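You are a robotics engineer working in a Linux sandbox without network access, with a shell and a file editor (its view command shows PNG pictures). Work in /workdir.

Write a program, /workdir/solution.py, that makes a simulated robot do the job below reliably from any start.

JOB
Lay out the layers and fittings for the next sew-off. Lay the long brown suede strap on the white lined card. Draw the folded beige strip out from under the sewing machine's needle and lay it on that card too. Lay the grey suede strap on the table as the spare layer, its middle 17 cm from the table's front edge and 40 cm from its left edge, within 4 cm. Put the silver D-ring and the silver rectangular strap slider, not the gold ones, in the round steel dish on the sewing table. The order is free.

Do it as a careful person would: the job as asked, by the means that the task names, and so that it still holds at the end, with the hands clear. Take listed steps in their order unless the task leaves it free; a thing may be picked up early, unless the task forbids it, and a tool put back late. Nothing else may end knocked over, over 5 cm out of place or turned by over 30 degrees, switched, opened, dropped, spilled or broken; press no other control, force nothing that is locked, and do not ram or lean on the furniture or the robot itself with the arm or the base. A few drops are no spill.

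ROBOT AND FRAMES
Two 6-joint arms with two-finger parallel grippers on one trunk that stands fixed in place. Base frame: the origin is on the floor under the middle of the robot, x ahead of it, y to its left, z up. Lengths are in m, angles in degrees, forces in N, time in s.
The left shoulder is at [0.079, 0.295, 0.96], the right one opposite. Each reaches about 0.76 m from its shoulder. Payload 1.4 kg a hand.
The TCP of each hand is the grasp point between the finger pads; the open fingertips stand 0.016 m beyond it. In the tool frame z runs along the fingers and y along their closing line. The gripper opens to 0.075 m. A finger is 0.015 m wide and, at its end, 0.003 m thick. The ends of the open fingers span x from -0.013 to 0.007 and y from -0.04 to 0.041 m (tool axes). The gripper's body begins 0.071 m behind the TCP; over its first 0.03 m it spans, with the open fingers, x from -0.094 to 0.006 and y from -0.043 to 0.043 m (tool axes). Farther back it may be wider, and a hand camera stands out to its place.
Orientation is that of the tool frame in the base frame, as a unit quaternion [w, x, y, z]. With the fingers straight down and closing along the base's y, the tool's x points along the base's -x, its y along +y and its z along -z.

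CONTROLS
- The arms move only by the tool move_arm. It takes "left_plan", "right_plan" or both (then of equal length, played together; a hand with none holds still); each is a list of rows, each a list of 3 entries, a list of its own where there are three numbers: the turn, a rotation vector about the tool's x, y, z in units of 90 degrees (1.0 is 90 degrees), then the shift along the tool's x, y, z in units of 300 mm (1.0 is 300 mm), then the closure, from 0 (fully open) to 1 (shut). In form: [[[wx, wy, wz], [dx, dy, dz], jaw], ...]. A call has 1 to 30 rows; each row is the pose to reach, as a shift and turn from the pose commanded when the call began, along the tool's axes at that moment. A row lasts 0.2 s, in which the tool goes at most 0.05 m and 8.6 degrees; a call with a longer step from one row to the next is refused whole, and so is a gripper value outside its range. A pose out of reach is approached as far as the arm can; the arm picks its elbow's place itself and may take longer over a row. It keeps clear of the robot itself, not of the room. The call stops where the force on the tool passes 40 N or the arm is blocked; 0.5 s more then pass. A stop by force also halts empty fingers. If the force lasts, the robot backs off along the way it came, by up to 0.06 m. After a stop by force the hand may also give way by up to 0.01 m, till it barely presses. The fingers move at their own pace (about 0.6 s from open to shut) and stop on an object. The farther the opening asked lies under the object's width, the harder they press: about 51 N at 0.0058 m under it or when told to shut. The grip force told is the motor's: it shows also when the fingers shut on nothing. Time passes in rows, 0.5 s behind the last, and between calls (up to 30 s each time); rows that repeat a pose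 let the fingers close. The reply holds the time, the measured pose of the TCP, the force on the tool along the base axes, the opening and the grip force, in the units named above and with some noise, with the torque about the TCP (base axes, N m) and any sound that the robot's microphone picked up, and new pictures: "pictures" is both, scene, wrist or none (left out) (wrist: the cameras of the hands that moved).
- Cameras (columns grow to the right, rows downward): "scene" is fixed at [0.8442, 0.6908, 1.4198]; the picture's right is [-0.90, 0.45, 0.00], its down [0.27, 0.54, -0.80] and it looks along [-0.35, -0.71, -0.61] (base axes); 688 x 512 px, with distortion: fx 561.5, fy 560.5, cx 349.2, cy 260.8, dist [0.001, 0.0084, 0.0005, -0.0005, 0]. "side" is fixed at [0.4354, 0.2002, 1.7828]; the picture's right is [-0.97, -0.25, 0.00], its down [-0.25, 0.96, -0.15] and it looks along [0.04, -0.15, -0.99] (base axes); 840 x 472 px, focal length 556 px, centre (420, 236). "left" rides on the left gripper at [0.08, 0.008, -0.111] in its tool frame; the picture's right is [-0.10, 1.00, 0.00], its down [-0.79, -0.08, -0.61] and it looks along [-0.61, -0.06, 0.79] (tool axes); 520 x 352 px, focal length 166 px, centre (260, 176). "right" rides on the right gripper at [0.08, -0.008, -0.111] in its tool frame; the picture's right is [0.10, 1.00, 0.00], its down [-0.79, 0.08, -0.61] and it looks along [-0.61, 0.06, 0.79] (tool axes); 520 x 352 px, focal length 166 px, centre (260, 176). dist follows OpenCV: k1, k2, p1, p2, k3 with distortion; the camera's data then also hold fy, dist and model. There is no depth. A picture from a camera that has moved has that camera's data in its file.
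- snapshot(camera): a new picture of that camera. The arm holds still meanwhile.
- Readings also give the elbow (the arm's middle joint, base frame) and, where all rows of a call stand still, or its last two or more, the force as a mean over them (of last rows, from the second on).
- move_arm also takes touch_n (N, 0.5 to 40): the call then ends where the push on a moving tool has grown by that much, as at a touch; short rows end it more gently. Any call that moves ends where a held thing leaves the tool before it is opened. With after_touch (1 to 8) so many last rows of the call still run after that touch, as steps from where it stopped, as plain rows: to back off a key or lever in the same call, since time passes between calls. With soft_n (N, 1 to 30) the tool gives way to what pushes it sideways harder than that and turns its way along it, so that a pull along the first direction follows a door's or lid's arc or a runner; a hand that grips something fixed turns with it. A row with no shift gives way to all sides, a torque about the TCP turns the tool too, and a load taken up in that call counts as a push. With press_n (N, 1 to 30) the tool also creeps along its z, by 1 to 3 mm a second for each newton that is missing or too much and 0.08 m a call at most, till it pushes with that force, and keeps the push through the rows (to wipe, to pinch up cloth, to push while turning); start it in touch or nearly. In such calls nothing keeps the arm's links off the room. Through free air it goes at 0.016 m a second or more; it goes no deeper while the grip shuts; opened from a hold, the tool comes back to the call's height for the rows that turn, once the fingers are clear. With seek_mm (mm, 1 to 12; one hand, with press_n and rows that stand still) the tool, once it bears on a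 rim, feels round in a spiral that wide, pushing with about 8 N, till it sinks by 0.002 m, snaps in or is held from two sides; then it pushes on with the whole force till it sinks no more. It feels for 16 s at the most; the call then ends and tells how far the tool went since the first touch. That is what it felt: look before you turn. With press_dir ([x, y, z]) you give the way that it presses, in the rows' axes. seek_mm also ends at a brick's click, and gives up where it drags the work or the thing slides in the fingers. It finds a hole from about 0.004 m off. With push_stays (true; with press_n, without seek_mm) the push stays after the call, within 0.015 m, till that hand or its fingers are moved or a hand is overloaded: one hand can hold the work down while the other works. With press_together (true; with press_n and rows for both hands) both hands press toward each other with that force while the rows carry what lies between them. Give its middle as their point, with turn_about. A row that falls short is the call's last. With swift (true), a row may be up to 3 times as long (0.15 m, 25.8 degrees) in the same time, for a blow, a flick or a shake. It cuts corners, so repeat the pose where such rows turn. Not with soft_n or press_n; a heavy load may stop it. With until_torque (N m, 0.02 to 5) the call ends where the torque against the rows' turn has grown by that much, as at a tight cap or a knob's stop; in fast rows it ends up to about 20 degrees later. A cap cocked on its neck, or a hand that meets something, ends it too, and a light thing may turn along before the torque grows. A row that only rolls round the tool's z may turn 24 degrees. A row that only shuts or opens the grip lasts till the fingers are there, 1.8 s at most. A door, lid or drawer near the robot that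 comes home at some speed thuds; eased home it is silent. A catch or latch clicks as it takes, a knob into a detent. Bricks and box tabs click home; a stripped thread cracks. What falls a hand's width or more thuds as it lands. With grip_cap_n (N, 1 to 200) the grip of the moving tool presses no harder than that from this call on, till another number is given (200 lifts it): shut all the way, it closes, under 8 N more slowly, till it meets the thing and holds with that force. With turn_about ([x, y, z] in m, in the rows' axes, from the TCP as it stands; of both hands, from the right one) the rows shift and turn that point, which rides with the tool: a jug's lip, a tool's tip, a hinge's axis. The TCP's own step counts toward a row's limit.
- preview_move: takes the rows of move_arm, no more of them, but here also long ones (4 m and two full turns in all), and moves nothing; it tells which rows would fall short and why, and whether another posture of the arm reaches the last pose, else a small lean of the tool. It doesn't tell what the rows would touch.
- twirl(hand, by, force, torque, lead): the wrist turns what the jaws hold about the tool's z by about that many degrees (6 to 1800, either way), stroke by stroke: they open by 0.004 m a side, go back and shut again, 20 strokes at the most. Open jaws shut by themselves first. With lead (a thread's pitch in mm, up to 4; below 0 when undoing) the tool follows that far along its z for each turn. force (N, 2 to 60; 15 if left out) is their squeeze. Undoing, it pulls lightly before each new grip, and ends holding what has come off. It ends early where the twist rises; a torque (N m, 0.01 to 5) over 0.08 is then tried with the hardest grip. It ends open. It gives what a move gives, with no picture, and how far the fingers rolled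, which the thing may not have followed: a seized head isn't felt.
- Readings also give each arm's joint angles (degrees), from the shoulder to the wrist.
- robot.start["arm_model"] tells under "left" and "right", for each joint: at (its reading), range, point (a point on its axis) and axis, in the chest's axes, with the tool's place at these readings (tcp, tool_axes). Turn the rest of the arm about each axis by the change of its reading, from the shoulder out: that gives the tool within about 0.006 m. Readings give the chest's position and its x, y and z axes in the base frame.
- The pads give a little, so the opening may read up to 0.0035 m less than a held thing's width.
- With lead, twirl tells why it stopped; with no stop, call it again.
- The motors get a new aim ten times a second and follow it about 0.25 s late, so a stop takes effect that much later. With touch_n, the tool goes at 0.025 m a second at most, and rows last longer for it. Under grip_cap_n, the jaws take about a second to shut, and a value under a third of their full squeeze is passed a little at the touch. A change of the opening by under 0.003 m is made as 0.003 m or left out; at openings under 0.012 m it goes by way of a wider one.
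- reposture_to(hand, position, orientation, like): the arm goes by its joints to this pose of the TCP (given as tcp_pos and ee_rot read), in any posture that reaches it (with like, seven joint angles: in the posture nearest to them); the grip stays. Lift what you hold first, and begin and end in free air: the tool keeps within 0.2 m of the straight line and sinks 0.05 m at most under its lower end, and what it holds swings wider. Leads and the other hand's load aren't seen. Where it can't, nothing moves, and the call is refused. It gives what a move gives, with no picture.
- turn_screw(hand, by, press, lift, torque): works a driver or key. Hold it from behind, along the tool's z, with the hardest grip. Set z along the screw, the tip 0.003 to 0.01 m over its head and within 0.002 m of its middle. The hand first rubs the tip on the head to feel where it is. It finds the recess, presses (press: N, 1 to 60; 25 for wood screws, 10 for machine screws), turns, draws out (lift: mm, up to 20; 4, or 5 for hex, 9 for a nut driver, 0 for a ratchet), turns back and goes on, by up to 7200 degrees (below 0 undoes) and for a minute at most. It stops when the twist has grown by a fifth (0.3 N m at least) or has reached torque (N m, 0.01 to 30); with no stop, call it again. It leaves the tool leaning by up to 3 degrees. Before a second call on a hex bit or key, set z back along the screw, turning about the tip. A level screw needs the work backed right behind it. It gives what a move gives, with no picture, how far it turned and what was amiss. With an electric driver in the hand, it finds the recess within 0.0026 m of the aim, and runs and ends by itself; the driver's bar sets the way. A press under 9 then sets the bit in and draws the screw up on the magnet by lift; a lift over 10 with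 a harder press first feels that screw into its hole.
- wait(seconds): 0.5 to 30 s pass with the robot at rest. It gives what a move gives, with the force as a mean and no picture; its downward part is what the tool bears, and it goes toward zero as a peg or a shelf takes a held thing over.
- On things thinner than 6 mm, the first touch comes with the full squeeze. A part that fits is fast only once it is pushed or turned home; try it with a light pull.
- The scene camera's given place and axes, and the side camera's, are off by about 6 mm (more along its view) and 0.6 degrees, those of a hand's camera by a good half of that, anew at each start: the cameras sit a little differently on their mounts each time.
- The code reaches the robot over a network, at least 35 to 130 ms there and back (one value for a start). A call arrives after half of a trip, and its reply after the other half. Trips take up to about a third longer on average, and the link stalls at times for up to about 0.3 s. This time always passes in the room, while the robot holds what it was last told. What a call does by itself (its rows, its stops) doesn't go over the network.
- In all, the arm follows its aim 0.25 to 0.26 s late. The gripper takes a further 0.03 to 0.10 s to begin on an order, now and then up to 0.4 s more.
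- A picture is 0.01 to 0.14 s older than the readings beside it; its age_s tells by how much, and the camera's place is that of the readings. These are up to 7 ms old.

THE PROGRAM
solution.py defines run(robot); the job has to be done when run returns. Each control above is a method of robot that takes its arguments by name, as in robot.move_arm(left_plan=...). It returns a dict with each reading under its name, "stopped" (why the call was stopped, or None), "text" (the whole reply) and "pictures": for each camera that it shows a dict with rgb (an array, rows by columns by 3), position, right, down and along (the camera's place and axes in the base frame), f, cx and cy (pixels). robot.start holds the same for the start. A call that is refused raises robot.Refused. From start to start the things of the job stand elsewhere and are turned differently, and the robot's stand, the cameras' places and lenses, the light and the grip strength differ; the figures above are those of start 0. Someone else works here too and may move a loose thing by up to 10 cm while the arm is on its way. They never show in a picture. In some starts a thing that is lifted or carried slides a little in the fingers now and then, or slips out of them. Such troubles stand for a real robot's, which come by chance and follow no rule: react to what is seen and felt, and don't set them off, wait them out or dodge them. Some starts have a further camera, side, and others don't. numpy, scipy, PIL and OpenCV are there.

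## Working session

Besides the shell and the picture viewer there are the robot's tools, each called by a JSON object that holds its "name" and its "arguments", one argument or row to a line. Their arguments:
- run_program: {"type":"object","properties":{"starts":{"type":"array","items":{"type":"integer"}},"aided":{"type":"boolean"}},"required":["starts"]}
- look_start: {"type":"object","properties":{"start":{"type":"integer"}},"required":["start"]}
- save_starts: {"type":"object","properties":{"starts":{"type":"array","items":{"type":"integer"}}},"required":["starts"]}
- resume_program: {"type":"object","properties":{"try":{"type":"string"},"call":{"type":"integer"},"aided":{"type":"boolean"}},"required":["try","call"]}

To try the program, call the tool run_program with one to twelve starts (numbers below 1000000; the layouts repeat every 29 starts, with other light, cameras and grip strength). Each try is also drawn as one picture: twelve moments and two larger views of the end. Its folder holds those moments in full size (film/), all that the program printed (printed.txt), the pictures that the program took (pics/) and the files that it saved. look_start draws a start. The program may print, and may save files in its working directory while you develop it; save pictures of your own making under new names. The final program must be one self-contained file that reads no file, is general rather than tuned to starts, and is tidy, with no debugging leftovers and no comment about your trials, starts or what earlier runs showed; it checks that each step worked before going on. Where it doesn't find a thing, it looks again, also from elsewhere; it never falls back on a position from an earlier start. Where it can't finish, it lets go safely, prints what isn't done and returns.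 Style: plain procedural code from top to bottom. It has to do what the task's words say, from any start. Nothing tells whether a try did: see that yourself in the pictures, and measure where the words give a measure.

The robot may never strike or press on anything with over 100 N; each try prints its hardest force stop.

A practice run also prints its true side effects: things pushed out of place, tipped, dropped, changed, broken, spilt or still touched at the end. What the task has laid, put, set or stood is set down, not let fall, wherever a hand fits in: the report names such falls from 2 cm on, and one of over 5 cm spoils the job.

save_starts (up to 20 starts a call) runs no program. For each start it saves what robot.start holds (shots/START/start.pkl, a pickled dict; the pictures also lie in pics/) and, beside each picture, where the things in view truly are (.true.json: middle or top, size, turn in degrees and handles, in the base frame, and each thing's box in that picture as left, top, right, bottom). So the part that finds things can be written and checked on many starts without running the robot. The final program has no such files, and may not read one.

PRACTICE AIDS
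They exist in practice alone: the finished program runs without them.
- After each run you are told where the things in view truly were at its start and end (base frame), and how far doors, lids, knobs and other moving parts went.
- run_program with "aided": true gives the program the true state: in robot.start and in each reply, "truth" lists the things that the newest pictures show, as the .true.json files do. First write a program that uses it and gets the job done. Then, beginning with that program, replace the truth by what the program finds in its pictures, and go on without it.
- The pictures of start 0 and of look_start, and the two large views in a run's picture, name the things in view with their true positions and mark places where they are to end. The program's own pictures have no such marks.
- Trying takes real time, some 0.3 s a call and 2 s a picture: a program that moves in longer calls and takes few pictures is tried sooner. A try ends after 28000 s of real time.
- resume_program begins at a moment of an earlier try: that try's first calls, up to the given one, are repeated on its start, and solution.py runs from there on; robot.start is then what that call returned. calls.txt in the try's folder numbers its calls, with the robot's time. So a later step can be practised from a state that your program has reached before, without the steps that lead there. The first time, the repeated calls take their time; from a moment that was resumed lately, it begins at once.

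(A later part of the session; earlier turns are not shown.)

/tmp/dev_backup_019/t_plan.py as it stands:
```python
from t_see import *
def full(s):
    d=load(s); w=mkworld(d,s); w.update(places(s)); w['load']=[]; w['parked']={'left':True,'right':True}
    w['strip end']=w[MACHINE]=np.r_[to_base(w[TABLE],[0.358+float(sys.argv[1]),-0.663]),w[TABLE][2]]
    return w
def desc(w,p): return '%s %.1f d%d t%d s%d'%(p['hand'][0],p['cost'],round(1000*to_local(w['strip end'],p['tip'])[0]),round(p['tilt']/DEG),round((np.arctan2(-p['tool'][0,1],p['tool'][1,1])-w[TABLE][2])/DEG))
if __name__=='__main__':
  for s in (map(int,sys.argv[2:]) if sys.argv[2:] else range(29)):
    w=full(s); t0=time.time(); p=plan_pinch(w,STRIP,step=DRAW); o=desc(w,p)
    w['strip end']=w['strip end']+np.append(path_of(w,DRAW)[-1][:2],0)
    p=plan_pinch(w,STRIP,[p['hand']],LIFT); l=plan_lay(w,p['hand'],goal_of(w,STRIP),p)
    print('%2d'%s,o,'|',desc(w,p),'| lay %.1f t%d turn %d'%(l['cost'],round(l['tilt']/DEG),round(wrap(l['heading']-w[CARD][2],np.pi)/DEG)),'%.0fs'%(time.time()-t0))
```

```bash
cd /workdir/dev && cat p2_see.py; cat p3_cal.py
```

```text
# ---------------------------------------------------------------- pictures

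def log_colours(rgb):
    logs = np.log(cv2.GaussianBlur(rgb.astype(np.float32), (0, 0), 0.5) + 4)
    bright = logs[..., :2].mean(-1)
    return np.stack([bright, logs[..., 2] - bright, logs[..., 0] - logs[..., 1]], -1)


def develop(world, name, shot):
    """A distortion-free picture, with its colours told relative to the table top's."""
    rgb = np.asarray(shot["rgb"])
    if shot.get("dist") is not None:
        lens = np.array([[shot["f"], 0, shot["cx"] - 0.5], [0, shot.get("fy", shot["f"]), shot["cy"] - 0.5], [0, 0, 1]])
        plain = lens.copy()
        plain[1, 1] = shot["f"]
        maps = cv2.initUndistortRectifyMap(lens, np.array(shot["dist"], float), None, plain, rgb.shape[1::-1], cv2.CV_32FC1)
        rgb = cv2.remap(rgb, *maps, cv2.INTER_LINEAR, borderMode=cv2.BORDER_REPLICATE)
    picture = {"name": name, "f": shot["f"], "centre": np.array([shot["cx"], shot["cy"]]) - 0.5,
               "position": np.array(shot["position"]), "colours": log_colours(rgb),
               "axes": np.column_stack([shot["right"], shot["down"], shot["along"]])}
    if name in HANDS:
        tcp, tool = read_pose(world, name)
        picture.update(position=(picture["position"] - tcp) @ tool, axes=tool.T @ picture["axes"], joints=joints_of(world, name))
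    picture["free"] = free_pixels(world, picture)
    sample = cv2.blur(picture["colours"], (4, 4))[::4, ::4].reshape(-1, 3)
    weight = np.exp(3 * np.minimum(sample[:, 0], np.percentile(sample[:, 0], 90)))
    weight *= picture["free"][::4, ::4].ravel()
    if TABLE in world:
        rows, columns = np.mgrid[:rgb.shape[0]:4, :rgb.shape[1]:4]
        spots = on_plane(camera_of(world, picture), np.c_[columns.ravel(), rows.ravel()], TABLE_Z)
        weight *= 0.02 + (inside_table(world[TABLE], spots) > 0.02) * (to_local(world[TABLE], spots)[:, 0] < 0.3)
    counts, blues, reds = np.histogram2d(sample[:, 1], sample[:, 2], (60, 60), ((-1.2, -0.2), (-0.15, 0.45)), weights=weight)
    blue, red = np.unravel_index(cv2.GaussianBlur(counts, (0, 0), 1.5).argmax(), counts.shape)
    near = (np.abs(sample[:, 1] - blues[blue]) < 0.06) & (np.abs(sample[:, 2] - reds[red]) < 0.04)
    picture["colours"] -= np.average(sample, 0, weights=weight * near + 1e-9).astype(np.float32)
    return picture


def joints_of(world, hand):
    return np.radians(world["reading"][hand + "_joint angles"])[JOINTS]


def read_pose(world, hand):
    w, x, y, z = world["reading"][hand + "_ee_rot"]
    return np.array(world["reading"][hand + "_tcp_pos"]), Rotation.from_quat([x, y, z, w]).as_matrix()


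def free_pixels(world, picture):
    """0 where the robot itself stands in the picture, else 1."""
    camera, free = camera_of(world, picture), np.ones(picture["colours"].shape[:2], np.uint8)
    for hand in HANDS:
        (centres,), radii = body_spheres(world["arms"][hand], joints_of(world, hand), world["reading"][hand + "_finger_gap"])
        for (x, y), depth, radius in zip(project(camera, centres), (centres - camera["position"]) @ camera["axes"][:, 2], radii):
            if depth > 1.5 * radius:
                cv2.circle(free, (int(x), int(y)), int(5 + camera["f"] * radius / depth), 0, -1)
    grid = np.stack(np.meshgrid([-1, 1], np.linspace(-1, 1, 15), [-1, 1]), -1).reshape(-1, 3)
    corners = project(camera, SHELF[0] + grid * (SHELF[1] + 0.01))
    corners = corners[corners[:, 0] > -5000].astype(np.int32)
    if len(corners):
        cv2.fillConvexPoly(free, cv2.convexHull(corners), 0)
    return free


def camera_of(world, picture):
    """Where the picture's camera truly stood, as far as its errors are known."""
    if picture["name"] in HANDS:
        arm = world["arms"][picture["name"]]
        (tcp,), (rotation,) = forward(arm, picture["joints"])[:2]
        position = tcp + rotation @ (picture["position"] + arm["mount error"])
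    else:
        error = world["camera errors"][picture["name"]]
        rotation, position = turn(error[:3]), picture["position"] + error[3:]
    return {"position": position, "axes": rotation @ picture["axes"], "f": picture["f"], "centre": picture["centre"]}


def project(camera, points):
    local = (points - camera["position"]) @ camera["axes"]
    ahead = local[..., 2:] > 0.01
    return np.where(ahead, camera["f"] * local[..., :2] / np.where(ahead, local[..., 2:], 1) + camera["centre"], -1e4)


def on_plane(camera, pixels, z):
    rays = at_height((pixels - camera["centre"]) / camera["f"], 1.0) @ camera["axes"].T
    length = (z - camera["position"][2]) / np.minimum(rays[..., 2], -1e-3)
    return camera["position"] + rays * length[..., None]


def sample_at(picture, pixels):
    """The colours at a grid of pixels, and whether each lies in the picture and clear of the robot."""
    pixels = np.clip(pixels, -1e4, 1e4).astype(np.float32)
    colours = cv2.remap(picture["colours"], pixels, None, cv2.INTER_LINEAR, borderMode=cv2.BORDER_REPLICATE)
    return colours, cv2.remap(picture["free"], pixels, None, cv2.INTER_NEAREST) > 0


def top_view(world, picture, frame, low, high, step, z):
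    """The picture laid onto a level plane: columns run along the frame's x, rows along its y."""
    camera = camera_of(world, picture)
    local = np.stack(np.meshgrid(np.arange(low[0], high[0], step), np.arange(low[1], high[1], step)), -1)
    points = at_height(to_base(frame, local), z)
    colours, seen = sample_at(picture, project(camera, points))
    seen &= pixel_size(camera, points) < 0.012
    return {"colours": colours, "shaded": colours, "seen": seen, "points": points, "step": step, "yaw": frame[2], "camera": camera}


def pixel_size(camera, points):
    """The length of level ground that one pixel covers at these points."""
    rays = points - camera["position"]
    depth = np.maximum(rays @ camera["axes"][:, 2], 1e-3)
    return depth / camera["f"] * np.sqrt(np.linalg.norm(rays, axis=-1) / np.abs(rays[..., 2]))


def smooth(image, sigma):
    """A wide Gaussian blur, done at a smaller size."""
    small = cv2.resize(image, None, fx=min(1, 3 / sigma), fy=min(1, 3 / sigma), interpolation=cv2.INTER_AREA)
    return cv2.resize(cv2.GaussianBlur(small, (0, 0), min(sigma, 3)), image.shape[1::-1])


def table_view(world, picture, near, reach, step, z):
    """A top view round a spot, or of the table's front half, with shading and shadows taken out."""
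    table = world[TABLE]
    middle = (0.22, -0.64) if near is None else to_local(table, near)
    half = np.array((0.26, 0.66) if near is None else (reach, reach))
    view = top_view(world, picture, table, middle - half, middle + half, step, z)
    colours, shade = view["colours"], 0
    view["seen"] &= inside_table(table, view["points"]) > -0.8 * (z - TABLE_Z)
    view["seen"] &= pixel_size(view["camera"], view["points"]) < 0.007
    for low, high in (((-0.7, -0.15, -0.04), (0.3, 0.07, 0.05)), ((-0.15, -0.05, -0.025), (0.2, 0.04, 0.025))):
        bare = view["seen"] & ((cv2.blur(colours - shade, (3, 3)) > low) & (cv2.blur(colours - shade, (3, 3)) < high)).all(-1)
        weight = bare.astype(np.float32)
        shade = smooth(colours * weight[..., None], 0.025 / step) / (smooth(weight, 0.025 / step)[..., None] + 0.005)
    view["colours"] = colours - shade
    return view


# ---------------------------------------------------------------- finding things

def is_bare(colours):
    return ((colours > (-0.5, -0.12, -0.06)) & (colours < (0.4, 0.1, 0.06))).all(-1)


def best_fit(view, evidence, shape, reach, period, last=None):
    """Slide and turn a shape over the evidence; gives the best place, or the last if nearly as good, and its score."""
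    size = int(reach / view["step"])
    grid = np.stack(np.meshgrid(*[np.arange(-size, size + 1) * view["step"]] * 2), -1)
    padded = np.pad(evidence.astype(np.float32), size)
    angles, corner = np.arange(0, period, 12 * DEG), np.zeros(2, int)
    for _ in range(2):
        scores = np.array([cv2.matchTemplate(padded, shape(to_local(np.array([0, 0, a]), grid)).astype(np.float32), cv2.TM_CCORR)
                           for a in angles])
        best, *cell = np.unravel_index(scores.argmax(), scores.shape)
        place = np.append(view["points"][tuple(corner + cell)][:2], angles[best] + view["yaw"])
        corner = np.maximum(np.array(cell) - 6, 0)
        padded = padded[corner[0]:cell[0] + 7 + 2 * size, corner[1]:cell[1] + 7 + 2 * size]
        angles = angles[best] + np.arange(-9, 9.1, 1.5) * DEG
    if last is not None and (shape(to_local(last, view["points"])) * evidence).sum() > scores.max() - 0.12:
        place = last
    return place, float(scores.max())


def colour_evidence(view, name):
    """1 where the view has the thing's colour, -1 on bare table, 0 where something else hides both."""
    colours = cv2.GaussianBlur(view["shaded" if name == STRIP else "colours"], (0, 0), 0.002 / view["step"])
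    if name == STRIP:
        pink = colours[..., 2] + 0.3 * colours[..., 1]
        return np.clip(pink / 0.012 - 1.6, -1, 1) * (pink < 0.11) * (colours[..., 0] > -0.9) * (colours[..., 1] < 0.08) * view["seen"]
    colours, wanted = colours @ SHADOW_PROOF, COLOUR[name] @ SHADOW_PROOF
    share = colours @ wanted / (wanted @ wanted)
    apart = np.linalg.norm(colours - np.clip(share, 0, 1.1)[..., None] * wanted, axis=-1)
    return np.clip(4 * share - 2, -1, 1) * (apart < 0.1 + 0.2 * np.linalg.norm(wanted)) * view["seen"]


def find_sheet(world, picture, name, near=None):
    """The card or a layer: a rectangle of its own colour, in part hidden by the layers that may lie on it."""
    view = table_view(world, picture, near, 0.2, 0.003 if near is None else 0.002, TABLE_Z + TOP[name])
    view["seen"] &= ~behind_dish(world, view)
    evidence, half = colour_evidence(view, name), np.array(SIZE[name]) / 2
    if name == STRIP:
        evidence = evidence * ~on_offcuts(world, view)
    own, covered = evidence > 0.5, np.zeros(evidence.shape, bool)
    for cover in COVERS.get(name, ()):
        if near is not None and cover in world and CARD in world and footprint_distance(world, CARD, world[cover]) < 0.03:
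            covered |= ~own & (colour_evidence(view, cover) > 0) & (footprint_distance(world, cover, view["points"]) < 0.04)

    def shape(local):
        distance = box_distance(local, half)
        return np.clip(0.5 - distance / view["step"], 0, 1) * view["step"] ** 2 / (4 * half.prod())

    place, score = best_fit(view, np.where(covered, 0.05, evidence), shape, 0.085, np.pi, world.get(name) if name == CARD else None)
    local = to_local(place, view["points"])
    distance = box_distance(local, half)
    inner, lane = distance < 0, own & (box_distance(local, half * [2, 1]) < 0)
    if not (own & inner).any():
        return {"place": place, "score": 0.0}
    if name == STRIP:  # its end curls up, so it looks longer than it is
        place[:2] = to_base(place, (local[lane][:, 0].mean(), 0))
    score = (score + 0.45 * covered[inner].mean()) / max(view["seen"][inner].mean(), 0.6)
    score -= (own | (inside_table(world[TABLE], view["points"]) < 0))[(distance > 0.008) & (distance < 0.02)].mean()
    return {"place": place, "score": float(min(score, 0.25 + 5 * own[inner].mean()))}


def behind_dish(world, view):
    """Where the dish stands in a view, or hides what is behind it."""
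    if DISH not in world:
        return np.zeros(view["seen"].shape, bool)
    rays = view["camera"]["position"] - view["points"]
    rim = view["points"] + rays * (TABLE_Z + DISH_HEIGHT - view["points"][..., 2:]) / rays[..., 2:]
    return np.minimum(footprint_distance(world, DISH, rim), footprint_distance(world, DISH, view["points"]) + 0.015) < 0


def find_offcuts(world, pictures):
    """The spots of the table on which other beige suede lies."""
    views = [table_view(world, picture, None, 0, 0.004, TABLE_Z + TOP[BROWN]) for picture in pictures]
    evidence = sum(colour_evidence(view, STRIP) / pixel_size(view["camera"], view["points"]) ** 2 for view in views)
    return views[0]["points"][cv2.medianBlur((evidence > 0).astype(np.uint8), 3) > 0][:, :2]


def on_offcuts(world, view):
    return KDTree(np.vstack([world["offcuts"], (0, 0)])).query(view["points"][..., :2], distance_upper_bound=0.01)[0] < 0.01


def find_strip_end(world, pictures):
    """The strip's near end: beige at the height of the machine's bed in all the pictures, with the olive bed round it.

    Glare on the bed is told from the strip by being bluer. Views from low in front count less, as they tell
    the end's distance badly; those past the machine's head don't count.
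    """
    table, step, suede, around, total = world[TABLE], 0.002, 0, 0, 0.005
    for picture in pictures:
        view = top_view(world, picture, table, (0.2, -1.3), (0.6, -0.2), step, BED_Z + 0.0075)
        rays = view["camera"]["position"] - view["points"]
        back, left = np.moveaxis(rays[..., :2] @ axes_of(table).T / rays[..., 2:], -1, 0)
        weight = view["seen"] * (back < np.maximum(0.03, 0.9 * left)) / (1 + 4 * back ** 2)
        weight = weight * np.minimum(1, 0.002 / pixel_size(view["camera"], view["points"])) ** 2
        bright, blue = view["colours"][..., 0], cv2.blur(view["colours"], (3, 3))[..., 1]
        beige = np.maximum(colour_evidence(view, STRIP), 0) * np.clip(5 * bright + 2.2, 0, 1) * np.clip(-25 * blue - 1.5, 0, 1)
        olive = np.clip(-10 * blue - 0.5, 0.3, 1)
        suede, around, total = suede + weight * beige, around + weight * (1 - beige) * olive, total + weight
    x, y = np.meshgrid(*[np.arange(-0.07, 0.0701, step)] * 2)
    lane = np.abs(y) < SIZE[STRIP][1] / 2
    inner, ahead = lane & (x >= 0) & (x < 0.04), lane & (x < -0.01)
    outer = (x > -0.018) & (x < 0.03) & (np.abs(y) < 0.04) & ~inner
    shares = [cv2.filter2D(image / total, -1, mask / mask.sum()) for image, mask in ((suede, inner), (around, outer), (suede, ahead))]
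    scores = shares[0] * shares[1] * (1 - shares[2]) ** 2
    if MACHINE in world:
        scores *= box_distance(to_local(world[MACHINE], view["points"]) + (0.03, 0), (0.06, 0.04)) < 0
    cell = np.unravel_index(scores.argmax(), scores.shape)
    return {"place": np.append(view["points"][cell][:2], table[2]), "score": scores[cell]}


def find_dish(world, picture, near=None):
    """The dish, seen from well above: a disc at the height of its rim, as blue as the card but darker or brighter."""
    view = table_view(world, picture, near, 0.25, 0.003, TABLE_Z + DISH_HEIGHT)
    rays = view["camera"]["position"] - view["points"]
    seen = view["seen"] & (rays[..., 2] > 0.42 * np.linalg.norm(rays, axis=-1))
    bright, blue, red = np.moveaxis(cv2.GaussianBlur(view["colours"], (0, 0), 1.0), -1, 0)
    steel = (blue > 0.09) & (red < 0.05) & (bright > -1.3) & (np.abs(bright - 0.05) > 0.08)
    bare = (blue < 0.06) & (bright > -0.6)

    def shape(local):
        radius = np.linalg.norm(local, axis=-1)
        disc, rim = radius < DISH_RADIUS - 0.002, (radius > DISH_RADIUS + 0.003) & (radius < DISH_RADIUS + 0.02)
        return 0.7 * disc / disc.sum() - 0.3 * rim / rim.sum()

    place, score = best_fit(view, (steel * 1.0 - bare) * seen, shape, 0.1, 0.1, world.get(DISH) if near is not None else None)
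    hidden = ~seen & (inside_table(world[TABLE], view["points"]) > 0)
    return {"place": place, "score": score / max(1 - np.abs(shape(to_local(place, view["points"])))[hidden].sum(), 0.6)}


def wire_distance(name, local):
    """Distance from the middle line of a fitting's wire."""
    x, y = local[..., 0], local[..., 1]
    if name == SLIDER:
        frame = np.abs(box_distance(local, np.array([0.0122, 0.0097])) - 0.004)
        return np.minimum(frame, np.hypot(x, np.maximum(np.abs(y) - 0.0137, 0)))
    bow = np.hypot(x, np.maximum(y + 0.003, 0)) - 0.0138
    return np.abs(np.maximum(bow, -0.0107 - y))


def fit_wire(view, evidence, name):
    """The place where a fitting's wire suits a small view best, and the correlation there."""
    blur = float(np.hypot(0.0014, 0.7 * pixel_size(view["camera"], view["points"].mean((0, 1)))))

    def shape(local):
        wire, disc = np.exp(-0.5 * (wire_distance(name, local) / blur) ** 2), np.linalg.norm(local, axis=-1) < 0.025
        wire = (wire - wire[disc].mean()) * disc
        return wire / np.linalg.norm(wire)

    place, score = best_fit(view, evidence, shape, 0.025, 2 * np.pi if name == RING else np.pi)
    patch = evidence[np.linalg.norm(to_local(place, view["points"]), axis=-1) < 0.025]
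    return {"place": place, "score": float(score / (np.linalg.norm(patch - patch.mean()) + 0.3))}


def find_fittings(world, picture, near=None):
    """The best silver D-ring and the best silver slider on the table, by name. Gold is told by being much yellower."""
    view = table_view(world, picture, near, 0.14, 0.001, TABLE_Z + TOP[RING])
    levels = np.clip(view["colours"] * 100 + 160, 0, 255).astype(np.uint8)
    apart = (levels - cv2.medianBlur(levels, 21).astype(np.float32)) / 100
    evidence = np.minimum(np.abs(apart[..., 0]) + 1.5 * np.maximum(apart[..., 1], 0), 0.5) * view["seen"]
    radius = np.hypot(*np.meshgrid(*[np.arange(-28, 29) * 0.001] * 2))
    hoop, around = (radius > 0.009) & (radius < 0.019), (radius > 0.022) & (radius < 0.028)
    promise = cv2.filter2D(evidence, -1, hoop / hoop.sum()) - cv2.filter2D(evidence, -1, around / around.sum())
    bare = view["seen"] & is_bare(cv2.blur(view["colours"], (5, 5)))
    promise[cv2.filter2D(bare.astype(np.float32), -1, around / around.sum()) < 0.45] = 0
    promise[pixel_size(view["camera"], view["points"]) > 0.0025] = 0
    found = {}
    for _ in range(6):
        row, column = np.unravel_index(promise.argmax(), promise.shape)
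        if promise[row, column] < 0.005:
            break
        cv2.circle(promise, (int(column), int(row)), 22, 0, -1)
        window = np.s_[max(row - 32, 0):row + 33, max(column - 32, 0):column + 33]
        fits = {name: fit_wire(dict(view, points=view["points"][window]), evidence[window], name) for name in FITTINGS}
        name = max(fits, key=lambda key: fits[key]["score"])
        wire = wire_distance(name, to_local(fits[name]["place"], view["points"][window])) < 0.003
        say("CAND", name, fits[name], view["colours"][window][wire].mean(0), pixel_size(view["camera"], view["points"][row, column])) if "cands" in world else 0
        bright, blue, _ = view["colours"][window][wire].mean(0)
        if bright > -0.8 and blue > -0.05 and (name not in found or fits[name]["score"] > found[name]["score"]):
            found[name] = fits[name]
    return found


def find_in_dish(world, picture, name):
    """A fitting on the dish's shiny floor, apart from the other fitting: thin lines, be they bright or dark."""
    view = table_view(world, picture, world[DISH], 0.08, 0.001, TABLE_Z + DISH_FLOOR + TOP[name])
    bright, disc = view["colours"][..., 0].copy(), cv2.getStructuringElement(cv2.MORPH_ELLIPSE, (7, 7))
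    lines = cv2.morphologyEx(bright, cv2.MORPH_CLOSE, disc) - cv2.morphologyEx(bright, cv2.MORPH_OPEN, disc)
    floor = view["seen"] & (footprint_distance(world, DISH, view["points"]) < -0.016)
    other = FITTINGS[name == RING]
    if other in world:
        floor &= footprint_distance(world, other, view["points"]) > 0.003
    return fit_wire(view, np.minimum(lines, 0.4) * floor, name)


# ---------------------------------------------------------------- the table, and the errors of arms and cameras

def find_table(world, pictures):
    """The table's rough place: the rectangle of its size that holds most of its colour and least floor."""
    step, best = 0.01, (-np.inf, None)
    cells = tuple(int(side / step) for side in TABLE_SIZE)
    for yaw in np.arange(-80, 81, 2.5) * DEG:
        evidence = 0
        for picture in pictures:
            view = top_view(world, picture, np.array([0, 0, yaw]), (-0.1, -1.5), (1.6, 1.5), step, TABLE_Z)
            sharpness = np.minimum(1, 0.003 / pixel_size(view["camera"], view["points"]))
            floor = (view["colours"][..., 0] < -0.3) & (view["colours"][..., 1] > 0.1)
            evidence = evidence + (is_bare(view["colours"]) - 0.6 * floor - 0.02) * view["seen"] * sharpness
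        sums = cv2.boxFilter(evidence, -1, cells, anchor=(0, cells[1] - 1), normalize=False, borderType=cv2.BORDER_CONSTANT)
        cell = np.unravel_index(sums[:, :80].argmax(), sums[:, :80].shape)
        if sums[cell] > best[0]:
            best = sums[cell], np.append(view["points"][cell][:2], yaw)
    return best[1]


def outline(name):
    """Spots along a sheet's edges, or the table's front and left edge, and the inward normals there."""
    if name == TABLE:
        corners, spacing = np.array([[0.6, 0], [0, 0], [0, -1.2]]), 0.025
    else:
        corners, spacing = np.array(SIZE[name]) / 2 * [[1, 1], [-1, 1], [-1, -1], [1, -1], [1, 1]], 0.008
    spots, normals = [], []
    for start, end in zip(corners, corners[1:]):
        length = np.linalg.norm(end - start)
        along = (end - start) / length
        for distance in np.arange(0.8 * spacing, length - spacing / 2, spacing):
            spots.append(start + distance * along)
            normals.append([-along[1], along[0]])
    return np.array(spots), np.array(normals)


def sight_edges(world, picture, name, place, search):
    """The pixels at which a thing's edges show, within so many pixels of where they are expected."""
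    camera, (spots, normals) = camera_of(world, picture), outline(name)
    pixels, inner, beside = (project(camera, at_height(to_base(place, spots + nudge), TABLE_Z + TOP[name]))
                             for nudge in (0, 0.001 * normals, 0.001 * normals[:, ::-1]))
    across = (beside - pixels)[:, ::-1] * [1, -1]
    across *= (np.sign((across * (inner - pixels)).sum(1)) / (np.linalg.norm(across, axis=1) + 1e-9))[:, None]
    offsets = np.arange(-search - 2, search + 2.1, 0.5)
    colours, seen = sample_at(picture, pixels[:, None] + offsets[:, None] * across[:, None])
    wanted = COLOUR[name] * COLOUR_WEIGHT
    step = (colours[:, 8:] - colours[:, :-8]) * COLOUR_WEIGHT / np.linalg.norm(wanted)
    share = step @ wanted / np.linalg.norm(wanted)
    good = seen[:, 8:] & seen[:, :-8] & (share > 0.45) & (np.linalg.norm(step, axis=-1) < 1.2 * share)
    good &= is_bare(colours[:, 8:]) if name == TABLE else is_bare(colours[:, :-8]) & (share < 1.6)
    slope = (colours[:, 5:-3] - colours[:, 3:-5]) * COLOUR_WEIGHT @ wanted * good
    peak = np.clip(slope.argmax(1), 1, slope.shape[1] - 2)
    before, top, after = (slope[np.arange(len(peak)), peak + k] for k in (-1, 0, 1))
    offset = offsets[4 + peak] + np.clip(0.25 * (before - after) / np.minimum(before - 2 * top + after, -1e-9), -0.25, 0.25)
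    found = (before > 0) & (top > 0) & (after > 0)
    return {"name": name, "spots": spots[found], "across": across[found], "pixels": (pixels + offset[:, None] * across)[found]}


def adjust(world, pictures, sightings, tolerance):
    """Fit the errors of arms and cameras, and the places of table and sheets, to the sighted edges."""
    unknowns = [(world[name], np.array([1.0, 1.0, 3.0])) for name in (TABLE, CARD, BROWN, GREY) if name in world]
    free = 3 * len(unknowns)
    for arm in world["arms"].values():
        unknowns += [(arm["joint error"], np.full(6, 0.05)), (arm["shift"], np.full(3, 0.025))]
    unknowns += [(error, np.repeat([0.01, 0.008], 3)) for error in world["camera errors"].values()]
    spread = np.concatenate([scale for _, scale in unknowns])

    def misses(values):
        for (target, _), part in zip(unknowns, np.split(values, np.cumsum([len(scale) for _, scale in unknowns]))):
            target[:] = part
        parts = []
        for picture, edges in zip(pictures, sightings):
            camera = camera_of(world, picture)
            for edge in edges:
                points = at_height(to_base(world[edge["name"]], edge["spots"]), TABLE_Z + TOP[edge["name"]])
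                parts.append(((project(camera, points) - edge["pixels"]) * edge["across"]).sum(1))
        return np.concatenate(parts)

    values = np.concatenate([target for target, _ in unknowns])
    prior = np.diag(1 / spread ** 2)
    for scale in tolerance * np.array([4, 2, 1, 1]):
        miss = misses(values)
        jacobian = np.array([misses(values + nudge) - miss for nudge in 1e-6 * np.eye(len(values))]) / 1e-6
        weight = 0.15 / (1 + (miss / scale) ** 2)
        pull = prior[:, free:] @ values[free:]
        values = values - np.linalg.solve(jacobian * weight @ jacobian.T + prior, jacobian @ (weight * miss) + pull)
    misses(values)
    say("miss", np.median(np.abs(misses(values))).round(2)) if tolerance < 1 else 0


def measure_mount(arm, pictures):
    """How far the hand camera sits from its given place, from where the open fingertips show."""
    brightest = np.max([np.exp(picture["colours"][..., 0]) for picture in pictures], 0)
    camera = dict(pictures[0])
    rows, targets = [0.2 * np.eye(3)], [np.zeros(3)]
    for corner in TIP_CORNERS:
        low = project(camera, corner).astype(int) - 14
        window = cv2.resize(brightest[low[1]:low[1] + 29, low[0]:low[0] + 29], None, fx=4, fy=4, interpolation=cv2.INTER_CUBIC)
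        _, labels = cv2.connectedComponents((window < 0.55 * np.median(window[:20])).astype(np.uint8))
        row, column = np.nonzero(labels == labels[-1, window[-1].argmin()])
        if row.min() > 4:
            pixel = low + (np.array([column[row < row.min() + 6].mean(), row.min()]) + 0.5) / 4 - 0.5
            ray = camera["axes"] @ np.append((pixel - camera["centre"]) / camera["f"], 1)
            rows.append(np.eye(3) - np.outer(ray, ray) / (ray @ ray))
            targets.append(rows[-1] @ (corner - camera["position"]))
    arm["mount error"] = np.linalg.lstsq(np.vstack(rows), np.concatenate(targets), rcond=None)[0]


def note_best(world, name, finds, within):
    """Note the place on which most of these finds of a thing agree, from the best of them."""
    finds = [found for found in finds if found]

    def support(found):
        return found["score"] + sum(other["score"] - 0.4 for other in finds if np.linalg.norm(other["place"][:2] - found["place"][:2]) < within)

    if finds:
        world[name] = max(finds, key=support)["place"].copy()


def calibrate(world, pictures):
    """Learn the errors of arms and cameras from pictures of the table's edges, the card and the straps.

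    The grey strap has the floor's colour, so it is looked for only when the table's edges are well known.
    """
    for hand in HANDS:
        measure_mount(world["arms"][hand], [picture for picture in pictures if picture["name"] == hand])
    sightings = [[sight_edges(world, picture, TABLE, world[TABLE], 22)] for picture in pictures]
    for names in ((CARD, BROWN), (GREY,)):
        for name in names:
            finds = [find(world, picture, name) for picture in pictures]
            note_best(world, name, finds, 0.05)
            for picture, edges, found in zip(pictures, sightings, finds):
                if found and found["score"] > 0.4 and np.linalg.norm(found["place"][:2] - world[name][:2]) < 0.09:
                    place = np.append(found["place"][:2], world[name][2] + wrap(found["place"][2] - world[name][2], np.pi))
                    edges.append(sight_edges(world, picture, name, place, 6))
        adjust(world, pictures, sightings, 3.0)
    for search in (7, 3):
        sightings = [[sight_edges(world, picture, name, world[name], search) for name in (TABLE, CARD, BROWN, GREY) if name in world]
                     for picture in pictures]
        adjust(world, pictures, sightings, search / 5)
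```

```bash
cd /workdir/dev && cat ed.py t_see.py t_plan.py score.py; cat resume.py x6.py; ls
```

```text
import re
def sub(f,a,b):
    s=open(f).read(); assert s.count(a)==1,(f,a,s.count(a)); open(f,'w').write(s.replace(a,b))
def subfn(f,name,new):
    s=open(f).read(); m=re.search(r'^def %s\(.*?(?=^def |^# -----|\Z)'%name,s,re.S|re.M); assert m,name
    open(f,'w').write(s[:m.start()]+(new.strip('\n')+'\n\n\n' if new else '')+s[m.end():])
import sys,time
sys.path.insert(0,'/workdir/dev')
from common import *
from geo import tabletf
for _f in ('p1_base.py','p2_see.py','p3_cal.py','p4_move.py','p5_plan.py','p6_job.py'): exec(compile(open('/workdir/dev/'+_f).read(),_f,'exec'))
def say(*a): pass
def mkworld(d,s=None):
    w={'reading':d,'arms':{h:read_arm(d,h) for h in HANDS},'camera errors':{'scene':np.zeros(6),'side':np.zeros(6)}}
    if s is not None:
        T=tabletf(s); o=T([-0.01,0.76,0]); v=T([1,0,0])-T([0,0,0]); w['table']=np.array([o[0],o[1],np.arctan2(v[1],v[0])])
    return w
def places(s):
    T=tabletf(s); o={}
    for t in truth(s):
        n={'job card':CARD,'D-ring':RING,'strap slider':SLIDER,'fittings dish':DISH}.get(t['name'])
        if n: o[n]=np.array([*t['centre'][:2],t['yaw']*DEG])
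        if t['name']=='suede strap':
            c=np.array(t['own_corners']); v=c[2]-c[1]
            o[BROWN if np.linalg.norm(T([0.16,0.36,0.76])-t['centre'])<0.03 else GREY]=np.array([*t['centre'][:2],np.arctan2(v[1],v[0])])
    return o
if __name__=='__main__':
  for s in range(int(sys.argv[1]),int(sys.argv[2])):
    d=load(s); w=mkworld(d,s); tr=places(s)
    for cam in sys.argv[3:]:
        t0=time.time(); p=develop(w,cam,d['pictures'][cam])
        f={n:find_sheet(w,p,n) for n in (CARD,BROWN,GREY)}; f[DISH]=find_dish(w,p); f.update(find_fittings(w,p))
        out=[]
        for n in (CARD,BROWN,GREY,DISH,RING,SLIDER):
            if n not in f: out.append('   --------   '); continue
            e=f[n]['place']-tr[n]; dd=np.linalg.norm(e[:2])*1000
            out.append('%.2f%s%3d/%3d'%(f[n]['score'],'!!' if dd>45 else '  ',dd,0 if n==DISH else wrap(e[2],2*np.pi if n==RING else np.pi)/DEG))
        print('%2d %5s'%(s,cam),' |'.join(out),'%.1f'%(time.time()-t0))
def getlog(run):
    run=glob.glob('/workdir/runs/'+run+'*')[0]; return pickle.load(open(run+'/log.pkl','rb'))
def at(L,i):
    """world and developed picture at snapshot call i"""
    w=pickle.loads(pickle.dumps(L[i][3])); w['reading']=[l[2] for l in L[:i] if 'left_tcp_pos' in l[2]][-1]
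    (c,sh),=L[i][2]['pictures'].items()
    return w,develop(w,c,sh)
def showview(v):
    c=v['colours']; return (np.clip(np.stack([c[...,0]*0.7+0.6,c[...,1]*2+0.4,c[...,2]*3+0.4],-1),0,1)*255*v['seen'][...,None]).astype(np.uint8)
def showev(e,k=1):
    return np.repeat((np.clip(e*k,-1,1)*127+128).astype(np.uint8)[...,None],3,-1)
from t_see import *
def full(s):
    d=load(s); w=mkworld(d,s); w.update(places(s)); w['load']=[]; w['bed level']=BED_Z+0.005; w['parked']={'left':True,'right':True}
    w['strip end']=w[MACHINE]=np.r_[to_base(w[TABLE],[0.358+float(sys.argv[1]),-0.663]),w[TABLE][2]]
    return w
def desc(w,p): return '%s %.1f d%d t%d s%d'%(p['hand'][0],p['cost'],round(1000*to_local(w['strip end'],p['tip'])[0]),round(p['tilt']/DEG),round((np.arctan2(-p['tool'][0,1],p['tool'][1,1])-w[TABLE][2])/DEG))
if __name__=='__main__':
  for s in (map(int,sys.argv[2:]) if sys.argv[2:] else range(29)):
    w=full(s); t0=time.time(); p=plan_pinch(w,STRIP,step=DRAW); o=desc(w,p)
    w['strip end']=w['strip end']+np.append(path_of(w,DRAW)[-1][:2],0)
    p=plan_pinch(w,STRIP,[p['hand']],LIFT); l=plan_lay(w,p['hand'],goal_of(w,STRIP),p)
    print('%2d'%s,o,'|',desc(w,p),'| lay %.1f t%d turn %d'%(l['cost'],round(l['tilt']/DEG),round(wrap(l['heading']-w[CARD][2],np.pi)/DEG)),'%.0fs'%(time.time()-t0))
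# score.py NNN : truth over time in aided runs
from t_see import *
import re
def state(tr,old):
    o=dict(old)
    for t in tr:
        n={'job card':CARD,'D-ring':RING,'strap slider':SLIDER,'fittings dish':DISH,'folded suede strip':STRIP}.get(t['name'])
        if t['name']=='suede strap':
            n=min((BROWN,GREY),key=lambda k:0) if False else None
            n=t.get('id') or None
        if n in (CARD,RING,SLIDER,DISH): o[n]=np.array([*t['centre'][:2],t.get('yaw',0)*DEG])
        elif n==STRIP: o[n]=np.array(t['centre'])
    return o
for run in sorted(glob.glob('/workdir/runs/'+sys.argv[1]+'*')):
    L=pickle.load(open(run+'/log.pkl','rb')); T=open(run+'/say.txt').read()
    marks=[(int(a),b) for a,b in re.findall(r'(\d+) ===== (.*)',T)]+[(len(L),'end')]
    S={}; out=[]; c0=None; straps=[]
    for i,l in enumerate(L):
        tr=l[2].get('truth') or []
        S=state(tr,S)
        st=[t for t in tr if t['name']=='suede strap']
        if len(st)==2: straps=st
        if c0 is None and CARD in S: c0=S[CARD]
        for a,b in marks:
            if a==i+1 and b in ('grey strap','end') and STRIP in S:
                br=min(straps,key=lambda t:np.linalg.norm(np.array(t['centre'][:2])-S[CARD][:2]))
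                f=lambda p:'%d,%d'%tuple((to_local(S[CARD],p)*1000).round())
                out.append('%s: strip %s%s card %d/%d°'%(b[:3],f(S[STRIP]),' brown '+f(br['centre']),np.linalg.norm((S[CARD]-c0)[:2])*1000,wrap(S[CARD][2]-c0[2])/DEG))
    print(run[14:],' | '.join(out))


def resumed(robot, run, call):
    """dev: the world as it was at a snapshot call of an earlier try"""
    import pickle, glob
    L = pickle.load(open(glob.glob("/workdir/runs/" + run + "*")[0] + "/log.pkl", "rb"))
    world = L[call][3]; world["robot"] = robot; DEV["world"] = world
    world["reading"] = [l[2] for l in L[:call] if "left_tcp_pos" in l[2]][-1]
    return world
def tell(world, *cams):
    for c in cams:
        r = world["robot"].snapshot(camera=c)
    for t in r.get("truth", []):
        if t["name"] in ("folded suede strip",): say("TRUTH", t["centre"], "corners", t["corners"], "top", t["top_z"], "tip", pose_of(world, world.get("h", "right"))[0], gap_of(world, world.get("h", "right")))

def watch(robot, hand, tag):
    t = robot.snapshot(camera="scene").get("truth", [])
    t2 = robot.snapshot(camera=hand).get("truth", [])
    T = {a["name"]: a for a in t + t2}
    c, s = T.get("job card"), T.get("folded suede strip")
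    say(tag, "card", c and (c["centre"], c.get("yaw")), "strip", s and (s["centre"], s["top_z"]))
def run(robot):
    L = pickle.load(open("/workdir/runs/027_start215/log.pkl", "rb"))
    say(robot.start["left_tcp_pos"], L[157][2]["left_tcp_pos"])
    watch(robot, "left", 152)
    for i in ():
        robot.move_arm(**L[i][1]); watch(robot, "left", i)
backup_032
build.sh
calfit.py
calfit2.py
calls.py
cj.py
common.py
devwrap.py
e1.py
e2.py
ed.py
edgefit.py
endv.py
explib.py
feat.py
fstat.py
gaps.py
geo.py
jj.py
jumps.py
kin.py
mkfit.py
out
ov.py
p1_base.py
p2_see.py
p3_cal.py
p4_move.py
p5_plan.py
p6_job.py
perr.py
pics.py
press.py
rep.py
resume.py
score.py
sv.py
t_body.py
t_cal.py
t_col.py
t_d.py
t_d2.py
t_d3.py
t_dish.py
t_end.py
t_end10.py
t_end2.py
t_end3.py
t_end5.py
t_end6.py
t_end7.py
t_end8.py
t_end9.py
t_far.py
t_fit.py
t_fit2.py
t_fit3.py
t_fit4.py
t_g.py
t_held.py
t_lift.py
t_look7.py
t_plan.py
t_plan2.py
t_reach.py
t_reg.py
t_see.py
t_share.py
t_strip.py
t_strip2.py
t_strip3.py
t_survey.py
t_table.py
t_vis.py
tdstat.py
tips.py
trf.py
trk.py
truepose.py
tv.py
x1.py
x2.py
x3.py
x4.py
x5.py
x5a.py
x6.py
x7.py
zoom.py
zz.py
```

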